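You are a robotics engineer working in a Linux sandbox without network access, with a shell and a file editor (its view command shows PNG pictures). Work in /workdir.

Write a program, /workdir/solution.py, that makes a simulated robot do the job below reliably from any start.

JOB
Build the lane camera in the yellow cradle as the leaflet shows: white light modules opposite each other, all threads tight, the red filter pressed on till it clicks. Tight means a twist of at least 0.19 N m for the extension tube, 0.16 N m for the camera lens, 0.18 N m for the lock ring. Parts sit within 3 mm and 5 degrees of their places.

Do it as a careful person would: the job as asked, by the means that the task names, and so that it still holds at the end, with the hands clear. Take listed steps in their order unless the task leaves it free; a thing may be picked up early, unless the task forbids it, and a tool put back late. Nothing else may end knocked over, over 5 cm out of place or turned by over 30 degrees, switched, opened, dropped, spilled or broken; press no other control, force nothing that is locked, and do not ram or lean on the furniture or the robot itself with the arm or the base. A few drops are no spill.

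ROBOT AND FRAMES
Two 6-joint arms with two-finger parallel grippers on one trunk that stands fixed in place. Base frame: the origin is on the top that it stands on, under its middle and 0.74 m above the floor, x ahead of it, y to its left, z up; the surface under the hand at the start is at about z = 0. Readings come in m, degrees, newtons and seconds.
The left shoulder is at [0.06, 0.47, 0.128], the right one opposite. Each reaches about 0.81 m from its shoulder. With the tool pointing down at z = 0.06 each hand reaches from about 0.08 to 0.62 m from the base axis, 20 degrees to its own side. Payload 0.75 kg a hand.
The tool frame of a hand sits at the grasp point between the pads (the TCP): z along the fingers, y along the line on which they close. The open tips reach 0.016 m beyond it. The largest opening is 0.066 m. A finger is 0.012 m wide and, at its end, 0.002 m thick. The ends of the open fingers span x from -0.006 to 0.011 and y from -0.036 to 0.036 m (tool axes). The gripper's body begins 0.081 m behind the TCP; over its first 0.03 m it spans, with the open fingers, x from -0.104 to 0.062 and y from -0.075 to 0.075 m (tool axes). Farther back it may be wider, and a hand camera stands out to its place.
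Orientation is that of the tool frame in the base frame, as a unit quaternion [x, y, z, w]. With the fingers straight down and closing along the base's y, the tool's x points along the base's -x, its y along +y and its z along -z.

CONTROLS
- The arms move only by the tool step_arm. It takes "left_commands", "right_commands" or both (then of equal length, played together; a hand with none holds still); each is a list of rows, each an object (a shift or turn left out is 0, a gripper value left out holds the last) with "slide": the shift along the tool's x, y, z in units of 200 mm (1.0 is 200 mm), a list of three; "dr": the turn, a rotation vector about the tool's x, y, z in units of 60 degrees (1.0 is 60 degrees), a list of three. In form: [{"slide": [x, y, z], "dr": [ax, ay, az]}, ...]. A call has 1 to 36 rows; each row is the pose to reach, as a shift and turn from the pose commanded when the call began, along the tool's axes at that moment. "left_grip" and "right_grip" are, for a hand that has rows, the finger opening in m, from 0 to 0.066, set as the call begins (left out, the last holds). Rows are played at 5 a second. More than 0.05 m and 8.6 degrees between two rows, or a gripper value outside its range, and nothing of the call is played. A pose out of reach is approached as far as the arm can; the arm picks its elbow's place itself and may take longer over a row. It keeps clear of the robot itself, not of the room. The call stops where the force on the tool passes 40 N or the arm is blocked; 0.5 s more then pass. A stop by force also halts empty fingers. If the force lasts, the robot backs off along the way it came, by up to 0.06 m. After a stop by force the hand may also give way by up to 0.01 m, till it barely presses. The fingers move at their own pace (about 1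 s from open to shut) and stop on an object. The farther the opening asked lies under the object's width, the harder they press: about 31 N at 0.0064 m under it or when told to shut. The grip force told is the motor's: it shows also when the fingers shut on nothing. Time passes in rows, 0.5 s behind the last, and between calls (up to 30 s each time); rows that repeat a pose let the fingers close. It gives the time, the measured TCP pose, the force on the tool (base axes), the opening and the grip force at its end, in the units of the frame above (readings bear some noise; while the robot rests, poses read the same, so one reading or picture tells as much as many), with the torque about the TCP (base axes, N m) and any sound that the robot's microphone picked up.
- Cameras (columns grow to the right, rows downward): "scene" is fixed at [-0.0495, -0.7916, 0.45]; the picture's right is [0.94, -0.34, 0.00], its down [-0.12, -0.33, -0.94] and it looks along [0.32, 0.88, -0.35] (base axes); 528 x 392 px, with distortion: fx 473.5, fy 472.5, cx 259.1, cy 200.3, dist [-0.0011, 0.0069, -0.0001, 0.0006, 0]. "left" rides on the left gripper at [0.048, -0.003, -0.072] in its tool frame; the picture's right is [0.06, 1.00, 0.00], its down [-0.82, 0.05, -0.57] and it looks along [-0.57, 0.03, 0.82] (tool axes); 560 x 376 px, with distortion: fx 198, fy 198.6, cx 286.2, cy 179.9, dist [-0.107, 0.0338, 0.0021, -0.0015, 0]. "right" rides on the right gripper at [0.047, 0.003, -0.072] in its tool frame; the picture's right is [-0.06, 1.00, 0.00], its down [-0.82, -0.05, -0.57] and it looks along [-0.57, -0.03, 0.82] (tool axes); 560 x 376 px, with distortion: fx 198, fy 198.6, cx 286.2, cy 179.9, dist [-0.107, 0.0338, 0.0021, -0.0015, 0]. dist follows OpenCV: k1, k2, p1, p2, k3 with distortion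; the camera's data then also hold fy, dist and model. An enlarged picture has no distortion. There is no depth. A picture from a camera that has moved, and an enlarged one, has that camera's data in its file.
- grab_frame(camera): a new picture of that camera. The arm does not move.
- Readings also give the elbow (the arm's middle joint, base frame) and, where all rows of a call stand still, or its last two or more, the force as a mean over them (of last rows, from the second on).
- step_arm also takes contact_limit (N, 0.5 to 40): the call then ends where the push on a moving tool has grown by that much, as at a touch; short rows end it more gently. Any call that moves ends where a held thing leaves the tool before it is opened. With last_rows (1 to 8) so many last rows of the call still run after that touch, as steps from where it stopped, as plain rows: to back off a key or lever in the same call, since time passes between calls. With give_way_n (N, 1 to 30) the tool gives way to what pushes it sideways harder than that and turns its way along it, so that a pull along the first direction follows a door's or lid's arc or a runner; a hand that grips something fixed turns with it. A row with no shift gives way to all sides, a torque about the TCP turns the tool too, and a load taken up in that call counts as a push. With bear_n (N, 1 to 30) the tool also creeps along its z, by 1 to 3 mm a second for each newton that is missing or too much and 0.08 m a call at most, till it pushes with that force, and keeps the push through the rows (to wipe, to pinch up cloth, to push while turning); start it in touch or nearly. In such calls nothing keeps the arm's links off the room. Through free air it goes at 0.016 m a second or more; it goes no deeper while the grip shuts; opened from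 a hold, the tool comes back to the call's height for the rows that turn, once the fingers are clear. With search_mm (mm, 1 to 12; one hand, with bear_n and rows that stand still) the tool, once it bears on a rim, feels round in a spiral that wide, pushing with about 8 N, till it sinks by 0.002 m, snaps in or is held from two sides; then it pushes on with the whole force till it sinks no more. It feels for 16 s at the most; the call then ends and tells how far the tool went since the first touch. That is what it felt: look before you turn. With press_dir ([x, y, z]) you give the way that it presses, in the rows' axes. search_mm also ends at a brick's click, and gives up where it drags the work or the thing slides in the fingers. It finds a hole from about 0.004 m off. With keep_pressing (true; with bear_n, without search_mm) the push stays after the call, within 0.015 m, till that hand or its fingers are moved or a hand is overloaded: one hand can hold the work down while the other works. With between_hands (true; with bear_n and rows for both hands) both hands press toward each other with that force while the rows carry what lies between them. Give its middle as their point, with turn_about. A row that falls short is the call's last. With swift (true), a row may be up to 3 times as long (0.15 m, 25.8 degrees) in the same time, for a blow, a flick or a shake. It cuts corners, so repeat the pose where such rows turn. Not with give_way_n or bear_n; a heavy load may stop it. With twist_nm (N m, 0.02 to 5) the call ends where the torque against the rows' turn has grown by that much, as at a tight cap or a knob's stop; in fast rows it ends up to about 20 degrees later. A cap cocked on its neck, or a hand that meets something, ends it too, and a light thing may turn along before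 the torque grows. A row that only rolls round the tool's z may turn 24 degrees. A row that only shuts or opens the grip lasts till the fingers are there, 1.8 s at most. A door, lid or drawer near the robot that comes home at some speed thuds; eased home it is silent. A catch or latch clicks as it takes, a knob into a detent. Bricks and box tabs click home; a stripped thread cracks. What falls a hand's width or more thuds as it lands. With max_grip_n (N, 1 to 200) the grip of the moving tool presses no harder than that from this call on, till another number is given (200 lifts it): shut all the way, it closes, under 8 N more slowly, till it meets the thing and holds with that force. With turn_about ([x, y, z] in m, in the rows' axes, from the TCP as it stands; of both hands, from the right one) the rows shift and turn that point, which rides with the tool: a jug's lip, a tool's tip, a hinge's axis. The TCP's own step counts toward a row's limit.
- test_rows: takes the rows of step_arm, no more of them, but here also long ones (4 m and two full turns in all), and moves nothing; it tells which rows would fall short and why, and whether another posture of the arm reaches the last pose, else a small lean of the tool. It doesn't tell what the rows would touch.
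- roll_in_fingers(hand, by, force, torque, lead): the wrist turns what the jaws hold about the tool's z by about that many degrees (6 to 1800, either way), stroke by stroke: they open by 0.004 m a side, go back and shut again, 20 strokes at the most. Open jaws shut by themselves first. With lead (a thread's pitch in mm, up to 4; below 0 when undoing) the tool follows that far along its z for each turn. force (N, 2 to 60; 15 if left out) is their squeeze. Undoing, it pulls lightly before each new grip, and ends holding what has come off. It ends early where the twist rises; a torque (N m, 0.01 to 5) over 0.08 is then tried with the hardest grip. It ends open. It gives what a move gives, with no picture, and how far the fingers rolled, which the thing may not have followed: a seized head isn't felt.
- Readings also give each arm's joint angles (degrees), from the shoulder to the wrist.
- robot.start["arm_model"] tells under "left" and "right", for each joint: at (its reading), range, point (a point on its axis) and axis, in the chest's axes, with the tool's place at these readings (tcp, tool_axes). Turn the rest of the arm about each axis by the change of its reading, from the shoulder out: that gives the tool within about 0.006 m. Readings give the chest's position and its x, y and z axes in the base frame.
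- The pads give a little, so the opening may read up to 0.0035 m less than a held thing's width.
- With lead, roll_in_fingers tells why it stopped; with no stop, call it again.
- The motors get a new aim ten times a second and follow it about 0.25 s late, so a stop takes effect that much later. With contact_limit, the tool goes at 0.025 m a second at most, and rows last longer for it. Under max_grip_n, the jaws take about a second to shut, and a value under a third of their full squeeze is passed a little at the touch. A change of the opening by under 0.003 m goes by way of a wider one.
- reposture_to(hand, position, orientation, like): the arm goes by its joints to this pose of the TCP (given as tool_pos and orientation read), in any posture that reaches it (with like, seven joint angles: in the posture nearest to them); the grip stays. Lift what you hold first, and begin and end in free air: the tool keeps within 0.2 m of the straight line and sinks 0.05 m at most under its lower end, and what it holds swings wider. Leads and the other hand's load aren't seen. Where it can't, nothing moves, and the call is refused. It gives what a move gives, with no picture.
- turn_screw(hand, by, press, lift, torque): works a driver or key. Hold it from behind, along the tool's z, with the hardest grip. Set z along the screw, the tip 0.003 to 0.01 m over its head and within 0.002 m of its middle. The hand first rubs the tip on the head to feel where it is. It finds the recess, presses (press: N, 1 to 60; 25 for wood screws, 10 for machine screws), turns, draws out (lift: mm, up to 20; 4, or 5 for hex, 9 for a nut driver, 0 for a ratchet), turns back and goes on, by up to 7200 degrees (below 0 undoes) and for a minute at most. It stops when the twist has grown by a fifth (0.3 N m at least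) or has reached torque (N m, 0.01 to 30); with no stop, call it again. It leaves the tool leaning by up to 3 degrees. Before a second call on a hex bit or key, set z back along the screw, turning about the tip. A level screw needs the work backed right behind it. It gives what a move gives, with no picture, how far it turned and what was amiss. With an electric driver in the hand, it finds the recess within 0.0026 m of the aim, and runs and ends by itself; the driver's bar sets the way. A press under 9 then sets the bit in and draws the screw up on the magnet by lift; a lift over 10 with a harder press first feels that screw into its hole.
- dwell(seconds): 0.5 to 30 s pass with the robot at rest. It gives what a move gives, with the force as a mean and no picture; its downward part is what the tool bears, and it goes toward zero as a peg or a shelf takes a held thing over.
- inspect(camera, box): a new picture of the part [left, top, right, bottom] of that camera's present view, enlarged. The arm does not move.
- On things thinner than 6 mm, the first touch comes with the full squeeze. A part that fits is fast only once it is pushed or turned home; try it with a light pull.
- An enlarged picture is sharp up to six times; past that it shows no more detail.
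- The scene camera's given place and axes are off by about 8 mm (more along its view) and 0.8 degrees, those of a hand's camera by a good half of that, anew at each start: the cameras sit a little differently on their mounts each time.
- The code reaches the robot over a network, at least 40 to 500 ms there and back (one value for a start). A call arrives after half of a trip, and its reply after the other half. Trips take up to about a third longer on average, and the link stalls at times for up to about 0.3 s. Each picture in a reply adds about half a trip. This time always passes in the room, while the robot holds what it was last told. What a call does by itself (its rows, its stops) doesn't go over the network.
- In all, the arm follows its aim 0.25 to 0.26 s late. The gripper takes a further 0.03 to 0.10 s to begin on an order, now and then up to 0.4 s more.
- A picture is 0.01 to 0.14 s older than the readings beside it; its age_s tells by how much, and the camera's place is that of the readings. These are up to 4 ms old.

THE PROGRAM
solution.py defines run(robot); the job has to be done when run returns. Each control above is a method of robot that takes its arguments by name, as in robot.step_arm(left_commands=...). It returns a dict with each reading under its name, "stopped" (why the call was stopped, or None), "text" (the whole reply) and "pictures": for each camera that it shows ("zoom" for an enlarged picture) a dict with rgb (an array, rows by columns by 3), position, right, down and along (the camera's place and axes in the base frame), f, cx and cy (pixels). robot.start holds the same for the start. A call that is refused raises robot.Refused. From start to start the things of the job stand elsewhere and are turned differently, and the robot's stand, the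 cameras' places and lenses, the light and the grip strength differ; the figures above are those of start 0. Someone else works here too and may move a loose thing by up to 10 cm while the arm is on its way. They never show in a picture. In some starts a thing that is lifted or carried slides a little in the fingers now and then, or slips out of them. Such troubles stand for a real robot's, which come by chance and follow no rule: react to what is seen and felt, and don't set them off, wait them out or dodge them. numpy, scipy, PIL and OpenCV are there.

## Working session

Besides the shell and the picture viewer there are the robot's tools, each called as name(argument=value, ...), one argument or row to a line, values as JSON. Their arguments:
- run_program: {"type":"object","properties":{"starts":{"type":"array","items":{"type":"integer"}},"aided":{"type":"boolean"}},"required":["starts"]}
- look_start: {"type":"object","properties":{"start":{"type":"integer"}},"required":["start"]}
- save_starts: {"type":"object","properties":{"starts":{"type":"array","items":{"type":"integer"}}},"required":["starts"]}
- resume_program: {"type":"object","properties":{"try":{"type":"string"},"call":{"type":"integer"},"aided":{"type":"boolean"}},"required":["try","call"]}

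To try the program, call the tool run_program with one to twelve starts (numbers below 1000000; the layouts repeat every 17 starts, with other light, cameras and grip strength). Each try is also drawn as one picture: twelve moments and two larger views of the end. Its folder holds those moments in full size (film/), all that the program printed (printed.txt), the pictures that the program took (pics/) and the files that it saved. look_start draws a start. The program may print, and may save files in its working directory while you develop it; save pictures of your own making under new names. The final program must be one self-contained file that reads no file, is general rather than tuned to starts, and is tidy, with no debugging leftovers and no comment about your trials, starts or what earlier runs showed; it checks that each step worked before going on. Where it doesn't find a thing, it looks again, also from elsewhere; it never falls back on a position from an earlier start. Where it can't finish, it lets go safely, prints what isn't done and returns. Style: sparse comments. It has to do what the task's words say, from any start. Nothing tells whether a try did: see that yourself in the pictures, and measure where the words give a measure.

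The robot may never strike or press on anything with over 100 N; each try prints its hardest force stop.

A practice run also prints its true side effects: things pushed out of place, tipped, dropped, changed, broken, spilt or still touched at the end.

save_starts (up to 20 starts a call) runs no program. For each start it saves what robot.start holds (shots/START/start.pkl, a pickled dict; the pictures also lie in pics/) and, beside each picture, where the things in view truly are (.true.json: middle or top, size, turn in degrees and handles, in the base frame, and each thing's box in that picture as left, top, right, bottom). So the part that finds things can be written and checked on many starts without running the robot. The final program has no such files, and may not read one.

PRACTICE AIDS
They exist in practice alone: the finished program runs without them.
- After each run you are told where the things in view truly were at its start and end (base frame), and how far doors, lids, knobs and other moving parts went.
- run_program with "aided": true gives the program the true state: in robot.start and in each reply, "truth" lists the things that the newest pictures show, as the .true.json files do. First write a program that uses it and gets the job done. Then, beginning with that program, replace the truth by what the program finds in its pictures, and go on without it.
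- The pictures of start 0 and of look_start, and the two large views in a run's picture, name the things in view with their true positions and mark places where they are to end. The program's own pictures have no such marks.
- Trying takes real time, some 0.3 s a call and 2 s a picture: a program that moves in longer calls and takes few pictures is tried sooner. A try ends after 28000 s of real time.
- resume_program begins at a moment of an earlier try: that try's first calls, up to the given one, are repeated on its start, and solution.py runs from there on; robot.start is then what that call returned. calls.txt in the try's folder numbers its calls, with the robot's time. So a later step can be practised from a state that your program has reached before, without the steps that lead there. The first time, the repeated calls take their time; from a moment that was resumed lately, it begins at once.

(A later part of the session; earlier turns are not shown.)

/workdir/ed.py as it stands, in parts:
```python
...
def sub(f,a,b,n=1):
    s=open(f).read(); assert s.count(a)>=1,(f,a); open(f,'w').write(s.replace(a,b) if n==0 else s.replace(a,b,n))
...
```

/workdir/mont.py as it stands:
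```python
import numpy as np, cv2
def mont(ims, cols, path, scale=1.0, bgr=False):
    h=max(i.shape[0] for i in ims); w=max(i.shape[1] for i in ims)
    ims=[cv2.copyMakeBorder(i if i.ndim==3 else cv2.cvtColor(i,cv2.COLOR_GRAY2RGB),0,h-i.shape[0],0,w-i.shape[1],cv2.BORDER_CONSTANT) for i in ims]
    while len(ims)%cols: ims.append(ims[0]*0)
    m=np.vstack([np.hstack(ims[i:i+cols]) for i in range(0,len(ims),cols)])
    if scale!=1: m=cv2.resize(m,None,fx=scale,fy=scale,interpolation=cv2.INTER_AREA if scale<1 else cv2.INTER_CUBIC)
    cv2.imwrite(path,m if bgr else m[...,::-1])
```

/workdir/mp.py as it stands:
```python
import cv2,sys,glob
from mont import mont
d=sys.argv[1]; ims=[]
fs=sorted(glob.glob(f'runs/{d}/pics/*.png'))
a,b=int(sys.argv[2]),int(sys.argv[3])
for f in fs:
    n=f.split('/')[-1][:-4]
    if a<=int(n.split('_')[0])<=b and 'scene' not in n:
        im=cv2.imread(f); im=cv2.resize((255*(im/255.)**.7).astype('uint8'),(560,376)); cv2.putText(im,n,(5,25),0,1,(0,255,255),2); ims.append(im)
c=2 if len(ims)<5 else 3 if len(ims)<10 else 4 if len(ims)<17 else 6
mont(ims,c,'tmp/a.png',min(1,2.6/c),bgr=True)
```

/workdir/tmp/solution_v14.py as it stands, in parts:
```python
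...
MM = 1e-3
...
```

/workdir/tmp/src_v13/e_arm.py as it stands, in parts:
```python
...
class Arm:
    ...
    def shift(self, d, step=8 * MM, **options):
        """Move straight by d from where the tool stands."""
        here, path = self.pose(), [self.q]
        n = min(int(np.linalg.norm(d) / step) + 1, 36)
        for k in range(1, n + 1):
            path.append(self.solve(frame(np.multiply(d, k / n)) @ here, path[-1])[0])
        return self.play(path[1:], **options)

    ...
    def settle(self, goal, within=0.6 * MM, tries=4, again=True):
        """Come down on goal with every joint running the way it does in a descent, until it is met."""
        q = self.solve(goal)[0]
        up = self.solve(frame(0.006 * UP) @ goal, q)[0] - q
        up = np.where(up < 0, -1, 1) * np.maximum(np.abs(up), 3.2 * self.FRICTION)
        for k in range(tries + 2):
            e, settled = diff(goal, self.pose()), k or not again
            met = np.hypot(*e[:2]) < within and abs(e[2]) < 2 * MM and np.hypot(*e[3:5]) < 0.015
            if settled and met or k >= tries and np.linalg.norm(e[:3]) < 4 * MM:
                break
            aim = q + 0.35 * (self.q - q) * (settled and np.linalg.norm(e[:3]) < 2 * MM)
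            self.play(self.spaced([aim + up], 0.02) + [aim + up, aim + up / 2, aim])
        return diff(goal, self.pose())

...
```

```bash
cd /workdir && python3 mp.py 031_start290 336 351; cat runs/031_start290/pics/340_zoom.json; ls runs/031_start290/pics | grep -E "^3[345]"
```

```text
{"position": [0.3455, 0.0525, 0.1123], "right": [0.8411, 0.5408, 0.0098], "down": [0.4294, -0.6787, 0.5957], "along": [0.3287, -0.4969, -0.8031], "f": 310.2, "cx": 265.0, "cy": 296.4, "age_s": 0.054}332_zoom.json
332_zoom.png
336_zoom.json
336_zoom.png
338_zoom.json
338_zoom.png
340_zoom.json
340_zoom.png
351_zoom.json
351_zoom.png
354_zoom.json
354_zoom.png
356_zoom.json
356_zoom.png
```

```bash
cd /workdir && cmp solution.py tmp/solution_v14.py && cat > solution.py <<'E'
import cv2
import numpy as np


def run(robot):
    print(robot.start['text'])
    p = robot.grab_frame(camera='scene')['pictures']['scene']
    d = np.array([0.37, 0.02, 0.06]) - np.array(p['position'])
    u = p['cx'] + p['f'] * (d @ p['right']) / (d @ p['along'])
    v = p['cy'] + p['f'] * (d @ p['down']) / (d @ p['along'])
    z = robot.inspect(camera='scene', box=[int(u - 75), int(v - 75), int(u + 75), int(v + 40)])['pictures']['zoom']
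    l = robot.grab_frame(camera='left')['pictures']['left']
    lz = robot.inspect(camera='left', box=[160, 60, 420, 240])['pictures']['zoom']
    r = robot.grab_frame(camera='right')['pictures']['right']
    ims = [cv2.resize(x['rgb'], (700, 500)) for x in (z, l, lz, r)]
    cv2.imwrite('probe.png', np.vstack([np.hstack(ims[:2]), np.hstack(ims[2:])])[..., ::-1])
    print(robot.dwell(seconds=1)['text'])
E
```

```text
(no output)
```

resume_program(
  try="031_start290",
  call=303,
  aided=false,
)

```text
start 290: the program ran to its end; ended at 498 s after 6 calls; force stops 0; side effects: light ring is still touched; picture: runs/032_start290/film.png
truly, at the start (base frame, m): camera body middle [0.203, 0.154, 0.026], turned -50.0 degrees; ring light housing middle [0.091, -0.152, 0.014], turned 83.0 degrees; white light module middle [0.156, -0.344, 0.011], turned 74.0 degrees; red light module middle [0.105, -0.28, 0.011], turned -26.0 degrees; red light module middle [0.174, 0.033, 0.011], turned -110.0 degrees; white light module middle [0.214, -0.065, 0.011], turned 61.0 degrees; red light module middle [0.438, -0.273, 0.011], turned 133.0 degrees; red light module middle [0.378, -0.223, 0.011], turned 132.0 degrees; window cover middle [0.337, -0.109, 0.008], turned -94.0 degrees; extension tube middle [0.378, 0.042, 0.012], turned -160.0 degrees; camera lens middle [0.383, 0.175, 0.044], turned -66.0 degrees; lock ring middle [0.131, -0.024, 0.007], turned -2.0 degrees; red filter middle [0.099, 0.184, 0.009], turned -152.0 degrees; module holder middle [0.25, -0.26, 0.005], turned -90.0 degrees; leaflet middle [0.543, 0.027, 0.133], turned -92.0 degrees; optics holder middle [0.27, 0.28, 0.005], turned -90.0 degrees
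truly, at the end (base frame, m): camera body middle [0.26, 0.03, 0.034], turned -91.0 degrees; ring light housing middle [0.375, 0.017, 0.014], turned 124.0 degrees; white light module middle [0.156, -0.344, 0.011], turned 74.0 degrees; red light module middle [0.105, -0.28, 0.011], turned -26.0 degrees; red light module middle [0.105, 0.09, 0.011], turned -140.0 degrees; white light module middle [0.214, -0.065, 0.011], turned 61.0 degrees; red light module middle [0.438, -0.273, 0.011], turned 133.0 degrees; red light module middle [0.378, -0.223, 0.011], turned 132.0 degrees; window cover middle [0.337, -0.109, 0.008], turned -94.0 degrees; extension tube middle [0.26, 0.03, 0.067], turned -155.0 degrees; camera lens middle [0.26, 0.03, 0.117], turned -59.0 degrees; lock ring middle [0.131, -0.024, 0.007], turned -2.0 degrees; red filter middle [0.099, 0.184, 0.009], turned -152.0 degrees; leaflet middle [0.543, 0.027, 0.133], turned -92.0 degrees; steel nest pin middle [0.196, -0.436, 0.041], turned -90.0 degrees; steel nest pin middle [0.25, -0.436, 0.041], turned -90.0 degrees
clock: 494.9
left_tool_pos: [0.3807, 0.0106, 0.0451]
left_orientation: [0.5, 0.865, -0.003, 0.024]
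left_wrist_force: [2.9, 4.1, 31.3]
left_torque: [-0.07, 0.8, -0.12]
left_width: 0.0569
left_gripper_force: 0.1
left_joint angles: [55.4, 45.5, 0.0, 54.3, -0.9, 77.7, -4.6]
left_elbow: [0.2058, 0.2592, 0.2943]
right_tool_pos: [0.2056, -0.3312, 0.2422]
right_orientation: [-0.028, 0.999, 0.007, 0.035]
right_wrist_force: [0.2, 0.8, -0.6]
right_torque: [0.02, -0.02, 0.0]
right_width: 0.0574
right_gripper_force: 0.1
right_joint angles: [45.8, -32.3, 0.0, 116.9, -2.2, 91.9, 42.4]
right_elbow: [-0.0158, -0.55, 0.4146]
left joints allow a turn about the tool's z of: [170.0, -180.0]
chest position: [0.0001, -0.0001, 0.1281]
chest axes: [[1.0, 0.0, 0.0004], [0.0, 1.0, 0.0], [-0.0004, 0.0, 1.0]]
clock: 497.7
left_tool_pos: [0.3808, 0.0105, 0.045]
left_orientation: [0.501, 0.865, -0.003, 0.023]
left_wrist_force: [3.5, 3.6, 30.7]
left_mean force: [3.29, 3.4, 30.44]
left_torque: [-0.1, 0.84, -0.17]
left_width: 0.057
left_gripper_force: 0.1
left_joint angles: [55.4, 45.4, 0.0, 54.4, -0.8, 77.6, -4.7]
left_elbow: [0.2058, 0.2592, 0.2943]
right_tool_pos: [0.2055, -0.3313, 0.2421]
right_orientation: [-0.028, 0.999, 0.007, 0.035]
right_wrist_force: [1.0, 0.3, 0.6]
right_mean force: [0.42, 0.43, 0.22]
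right_torque: [0.0, -0.01, 0.02]
right_width: 0.0574
right_gripper_force: 0.0
right_joint angles: [45.8, -32.3, 0.0, 117.0, -2.2, 91.9, 42.4]
right_elbow: [-0.0158, -0.55, 0.4146]
chest position: [0.0001, -0.0001, 0.1281]
chest axes: [[1.0, 0.0, 0.0004], [0.0, 1.0, 0.0], [-0.0004, 0.0, 1.0]]
```

```bash
cd /workdir && cp solution.py tmp/probe.py && cp tmp/solution_v14.py solution.py && ls -d runs/032* && ls runs/032*
```

```text
runs/032_start290
calls.txt
film
film.png
pics
printed.txt
probe.png
solution.py
```

View /workdir/runs/032_start290/probe.png

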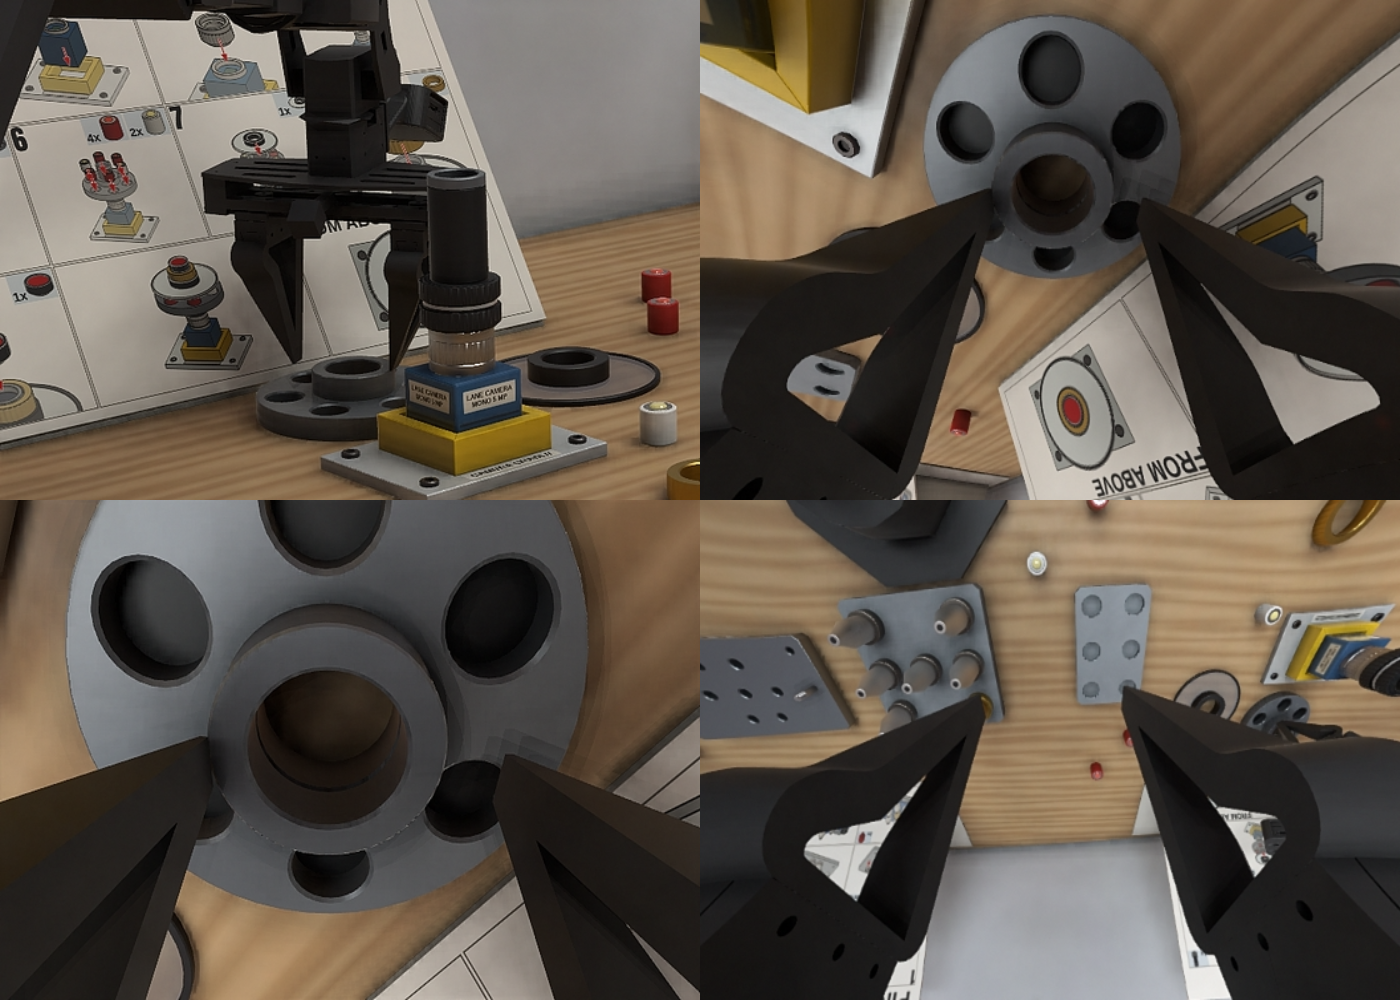

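```bash
cd /workdir && grep -n "Part(" solution.py; grep -n -A12 "^def hold_pose" solution.py; grep -n -B1 -A8 "^Part\b\|^class Part\|^Part =" solution.py; grep -n -A6 "^def opening\|^def headroom" solution.py; grep -n "'housing'" solution.py | head -8; grep -n "settle(" solution.py
```

```text
484:    'body': Part('camera body', 52, 28, 22, 28, 'cradle', 8, 20.2, 0, 0.5),
485:    'tube': Part('extension tube', 23, 9, 17, 13, 'body', 47.3, 4.9, 2.4, 0.15),
486:    'lens': Part('camera lens', 88, 10, 21, 26, 'tube', 17.7, 5.3, 2.4, 0.15),
487:    'housing': Part('ring light housing', 28, 16.5, 22.9, 20, 'lens', 31, 57, 0, 0.3),
488:    'white': Part('white light module', 22.5, 12.5, 10, 12, 'housing', 5, 8.7, 0, 0.3),
489:    'red': Part('red light module', 22.5, 12.5, 10, 12, 'housing', 5, 8.7, 0, 0.3),
490:    'cover': Part('window cover', 15, 6, 23.9, 9, 'lens', 59, 29, 0, 0.7),
491:    'ring': Part('lock ring', 13, 3.5, 22, 6.5, 'lens', 74, 14, 2.4, 0.3),
492:    'filter': Part('red filter', 17, 8, 16, 11, 'lens', 82.5, 5.5, 2, 0.2),
912:def hold_pose(kind, T, yaw, pitch=0.0, lean=0.0):
913-    """The tool's pose round a part that rests at T; yaw is rounded to what the part allows."""
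914-    part = PARTS[kind]
915-    if lying(T):
916-        R = expm(lean * T[:3, 2]) @ down(UP, yaw + wrap(bearing(T[:3, 2]) - yaw, np.pi), pitch)[:3, :3]
917-        return frame(apply(T, part.waist * MM * UP), R) @ frame([-0.003, 0, -0.0096])
918-    if not upright(T):
919-        return down(apply(T, min(part.waist, part.height - 10.5) * MM * UP), yaw, pitch) @ frame([-0.003, 0, -0.0096])
920-    if kind == 'body':
921-        yaw += wrap(bearing(T[:3, 0]) - yaw, np.pi / 2)
922-    tool = down(apply(T, (part.tips + 4 + (kind not in COLOURS) * 4 * abs(np.sin(pitch))) * MM * UP), yaw, pitch)
923-    if T[2, 2] < np.cos(np.radians(3)):
924-        tool = frame(tool[:3, 3], align(UP, T[:3, 2]) @ tool[:3, :3])
481-# it has to be screwed or pressed, and its play.
482:Part = namedtuple('Part', 'name height tips half waist base seat entry fast play')
483-PARTS = {
484-    'body': Part('camera body', 52, 28, 22, 28, 'cradle', 8, 20.2, 0, 0.5),
485-    'tube': Part('extension tube', 23, 9, 17, 13, 'body', 47.3, 4.9, 2.4, 0.15),
486-    'lens': Part('camera lens', 88, 10, 21, 26, 'tube', 17.7, 5.3, 2.4, 0.15),
487-    'housing': Part('ring light housing', 28, 16.5, 22.9, 20, 'lens', 31, 57, 0, 0.3),
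488-    'white': Part('white light module', 22.5, 12.5, 10, 12, 'housing', 5, 8.7, 0, 0.3),
489-    'red': Part('red light module', 22.5, 12.5, 10, 12, 'housing', 5, 8.7, 0, 0.3),
490-    'cover': Part('window cover', 15, 6, 23.9, 9, 'lens', 59, 29, 0, 0.7),
892:def opening(kind):
893-    return min(2 * PARTS[kind].half * MM + 0.012, 0.066)
894-
895-
896-def upright(T):
897-    return T[2, 2] > 0.7
898-
--
936:def headroom(kind, T):
937-    """How far the tool rises from its hold till the finger tips are well over the part."""
938-    part = PARTS[kind]
939-    return ((part.half + 6 if lying(T) else part.height - part.tips * upright(T)) + 12) * MM
940-
941-
942-class Room:
469:    'housing': housing_shape(),
487:    'housing': Part('ring light housing', 28, 16.5, 22.9, 20, 'lens', 31, 57, 0, 0.3),
488:    'white': Part('white light module', 22.5, 12.5, 10, 12, 'housing', 5, 8.7, 0, 0.3),
489:    'red': Part('red light module', 22.5, 12.5, 10, 12, 'housing', 5, 8.7, 0, 0.3),
494:ORDER = ['body', 'tube', 'lens', 'housing'] + 2 * ['white'] + 4 * ['red'] + ['cover', 'ring', 'filter']
1790:                spin = 8 if under.kind == 'housing' and pocket is not None else 1.5
1972:        housing = self.of('housing')[0]
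2013:        housing = self.of('housing')[0]
843:    def settle(self, goal, within=0.6 * MM, tries=4, again=True):
1553:            arm.settle(goal(height), tries=1)
1555:        if np.linalg.norm(arm.settle(goal(), 0.8 * MM)[:3]) > 4 * MM:
1606:            arm.settle(carry_pose(item.local, foot + height * UP, yaw, axis), 2 * MM, 2)
1795:        arm.settle(goal(entry + 0.008), tries=1)
1798:            arm.settle(goal(entry + 0.003, aside), 0.5 * MM, 2)
1800:            arm.settle(goal(entry + 0.003, aside), 0.45 * MM, 5, again=False)
1840:        if np.linalg.norm(arm.settle(hold_pose(kind, T, bearing(-arm.pose()[:3, 0])), 1.2 * MM, 2, False)[:3]) > 5 * MM:
2028:        arm.settle(goal(yaw, 0.02), tries=1)
2029:        arm.settle(goal(yaw), MM, 2)
```

```bash
cd /workdir && grep -n -A6 "^def diff" solution.py; grep -n -A16 "def rise_clear" solution.py; grep -n -A42 "def travel" solution.py; grep -n -A10 "def take_turn" solution.py; grep -n "FRICTION =" solution.py; grep -l "def settle" src/*; cat ed.py; ls; cat exp_job.py | head -60
```

```text
67:def diff(A, B):
68-    return np.r_[A[:3, 3] - B[:3, 3], logm(A[:3, :3] @ B[:3, :3].T)]
69-
70-
71-class View:
72-    """A picture with its lens; T is the camera's pose in the frame that is worked in."""
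73-
1289:    def rise_clear(self, arm, widths=(0.0, 0.033, 0.066)):
1290-        """Lift the hand straight up till it is free at these openings."""
1291-        room, way = self.room(), [arm.q]
1292-        while len(way) < 9 and min(room.gap(arm, way[-1], laden(arm, width)) for width in widths) < 0.004:
1293-            way.append(raised(arm, way[-1], arm.pose(way[-1])[2, 3] + 0.015))
1294-        arm.follow(arm.spaced(way[1:], 0.02))
1295-
1296-    def park(self, arm):
1297-        if arm not in self.parked:
1298-            places = [down([x, y * arm.shoulder[1], z], 0) for x, y in ((0.24, 0.88), (0.2, 0.7)) for z in (0.24, 0.28)]
1299-            self.travel(arm, max(places, key=lambda T: min(self.spare(arm, T), 0.02)))
1300-            self.parked.add(arm)
1301-
1302-    def take_turn(self, arm):
1303-        for other in self.arms:
1304-            if other is not arm:
1305-                self.park(other)
1280:    def travel(self, arm, T):
1281-        q = arm.posture(T, 0)
1282-        if q is None:
1283-            raise Retry('out of reach')
1284-        self.rise_clear(arm, [arm.width])
1285-        corners = route(arm, q, self.room(), 0.0 if arm.held else 0.12)
1286-        self.parked.discard(arm)
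1287-        arm.follow(arm.spaced(corners, 0.03))
1288-
1289-    def rise_clear(self, arm, widths=(0.0, 0.033, 0.066)):
1290-        """Lift the hand straight up till it is free at these openings."""
1291-        room, way = self.room(), [arm.q]
1292-        while len(way) < 9 and min(room.gap(arm, way[-1], laden(arm, width)) for width in widths) < 0.004:
1293-            way.append(raised(arm, way[-1], arm.pose(way[-1])[2, 3] + 0.015))
1294-        arm.follow(arm.spaced(way[1:], 0.02))
1295-
1296-    def park(self, arm):
1297-        if arm not in self.parked:
1298-            places = [down([x, y * arm.shoulder[1], z], 0) for x, y in ((0.24, 0.88), (0.2, 0.7)) for z in (0.24, 0.28)]
1299-            self.travel(arm, max(places, key=lambda T: min(self.spare(arm, T), 0.02)))
1300-            self.parked.add(arm)
1301-
1302-    def take_turn(self, arm):
1303-        for other in self.arms:
1304-            if other is not arm:
1305-                self.park(other)
1306-
1307-    def learn(self, arm, view, items=()):
1308-        """Measure the items and every other known thing in the picture. Gives how well each one matches."""
1309-        rest = [i for i in self.world.known() if i not in items and (i.holder is arm or i.holder not in self.arms)
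1310-                and np.linalg.norm(i.p - view.T[:3, 3]) < 0.5]
1311-        rest.sort(key=lambda i: -i.shape.radius * (0.5 if 'holder' in i.kind else 1))
1312-        return {item: self.world.see(arm, view, item) for item in list(items) + rest}
1313-
1314-    def look(self, arm, items=(), margin=0.0):
1315-        view = arm.look(np.vstack([item.points() for item in items]) if items else None, margin)
1316-        return view, self.learn(arm, view, items)
1317-
1318-    def find_at(self, arm, item, poses, sigma, base, need=SEEN):
1319-        """Look for the item at a few poses on base, and take the first unless another matches much better."""
1320-        view = arm.look(np.vstack([base.points()] + [apply(T, item.shape.points) for T in poses]))
1321-
1322-        def match(T):
1302:    def take_turn(self, arm):
1303-        for other in self.arms:
1304-            if other is not arm:
1305-                self.park(other)
1306-
1307-    def learn(self, arm, view, items=()):
1308-        """Measure the items and every other known thing in the picture. Gives how well each one matches."""
1309-        rest = [i for i in self.world.known() if i not in items and (i.holder is arm or i.holder not in self.arms)
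1310-                and np.linalg.norm(i.p - view.T[:3, 3]) < 0.5]
1311-        rest.sort(key=lambda i: -i.shape.radius * (0.5 if 'holder' in i.kind else 1))
1312-        return {item: self.world.see(arm, view, item) for item in list(items) + rest}
663:    FRICTION = np.radians([0.08, 0.45, 0.33, 0.15, 0.17, 0.15])
src/e_arm.py
import os; os.chdir('/workdir')
def sub(f,a,b,n=1):
    s=open(f).read(); assert s.count(a)>=1,(f,a); open(f,'w').write(s.replace(a,b) if n==0 else s.replace(a,b,n))
def between(f,a,b,new):
    s=open(f).read(); i=s.index(a); j=s.index(b,i) if b else len(s); open(f,'w').write(s[:i]+new+s[j:])
__pycache__
an1.py
an10.py
an11.py
an12.py
an13.py
an14.py
an15.py
an2.py
an3.py
an4.py
an5.py
an6.py
an7.py
an8.py
an9.py
an_id.py
an_pick.py
dbg.py
dev.py
e32.py
e33.py
e34.py
e35.py
ed.py
exp_back.py
exp_back2.py
exp_drop.py
exp_fine.py
exp_grip.py
exp_job.py
exp_kin.py
exp_lag.py
exp_survey.py
exp_top.py
fake.py
fixmap.py
geo.py
geo2.py
kin.py
log.txt
mk.py
mont.py
mp.py
mv.py
pics
rnd.py
runs
shots
show.sh
solution.py
src
src_all
start0
tmp

class Dev(DevBench,Job):
    def screw(s,arm,item,yaw):
        super().screw(arm,item,yaw); log('TURNED',round(np.degrees(item.turned)))
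HARD=2600
TIME_LIMIT=2200
Job=Dev
_run=run
def run(robot):
    try: _run(robot)
    finally: pickle.dump((robot.start,LOG),open('data.pkl','wb')); print('cpu',round(time.process_time()))
```

```bash
cd /workdir && python3 - <<'E'
exec(open('ed.py').read())
sub('src/e_arm.py', """        up = np.where(up < 0, -1, 1) * np.maximum(np.abs(up), 3.2 * self.FRICTION)
""", """        up, short = np.where(up < 0, -1, 1) * np.maximum(np.abs(up), 3.2 * self.FRICTION), []
""")
sub('src/e_arm.py', """                break
            aim = q + 0.35""", """                break
            short = short + [e[:3]] if k and e[2] < -4 * MM else []
            if len(short) == 2:
                # The hand has come down on something: ease off rather than push on.
                self.shift(-sum(short))
                break
            aim = q + 0.35""")
E
python3 mk.py && diff tmp/solution_v14.py solution.py; cp solution.py tmp/solution_v15.py; python3 -c "
import numpy as np, solution as s
short=[np.array([0,0,-.011]),np.array([.001,0,-.011])]; print(-sum(short))"; grep -n -A22 "def settle" solution.py
```

```text
847c847
<         up = np.where(up < 0, -1, 1) * np.maximum(np.abs(up), 3.2 * self.FRICTION)
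---
>         up, short = np.where(up < 0, -1, 1) * np.maximum(np.abs(up), 3.2 * self.FRICTION), []
851a852,856
>                 break
>             short = short + [e[:3]] if k and e[2] < -4 * MM else []
>             if len(short) == 2:
>                 # The hand has come down on something: ease off rather than push on.
>                 self.shift(-sum(short))
[-0.001 -0.     0.022]
843:    def settle(self, goal, within=0.6 * MM, tries=4, again=True):
844-        """Come down on goal with every joint running the way it does in a descent, until it is met."""
845-        q = self.solve(goal)[0]
846-        up = self.solve(frame(0.006 * UP) @ goal, q)[0] - q
847-        up, short = np.where(up < 0, -1, 1) * np.maximum(np.abs(up), 3.2 * self.FRICTION), []
848-        for k in range(tries + 2):
849-            e, settled = diff(goal, self.pose()), k or not again
850-            met = np.hypot(*e[:2]) < within and abs(e[2]) < 2 * MM and np.hypot(*e[3:5]) < 0.015
851-            if settled and met or k >= tries and np.linalg.norm(e[:3]) < 4 * MM:
852-                break
853-            short = short + [e[:3]] if k and e[2] < -4 * MM else []
854-            if len(short) == 2:
855-                # The hand has come down on something: ease off rather than push on.
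856-                self.shift(-sum(short))
857-                break
858-            aim = q + 0.35 * (self.q - q) * (settled and np.linalg.norm(e[:3]) < 2 * MM)
859-            self.play(self.spaced([aim + up], 0.02) + [aim + up, aim + up / 2, aim])
860-        return diff(goal, self.pose())
861-
862-    def look(self, points=None, margin=0.0):
863-        """A picture, enlarged round the points if any are given, with the fingers masked out."""
864-        box = None
865-        if points is not None:
```

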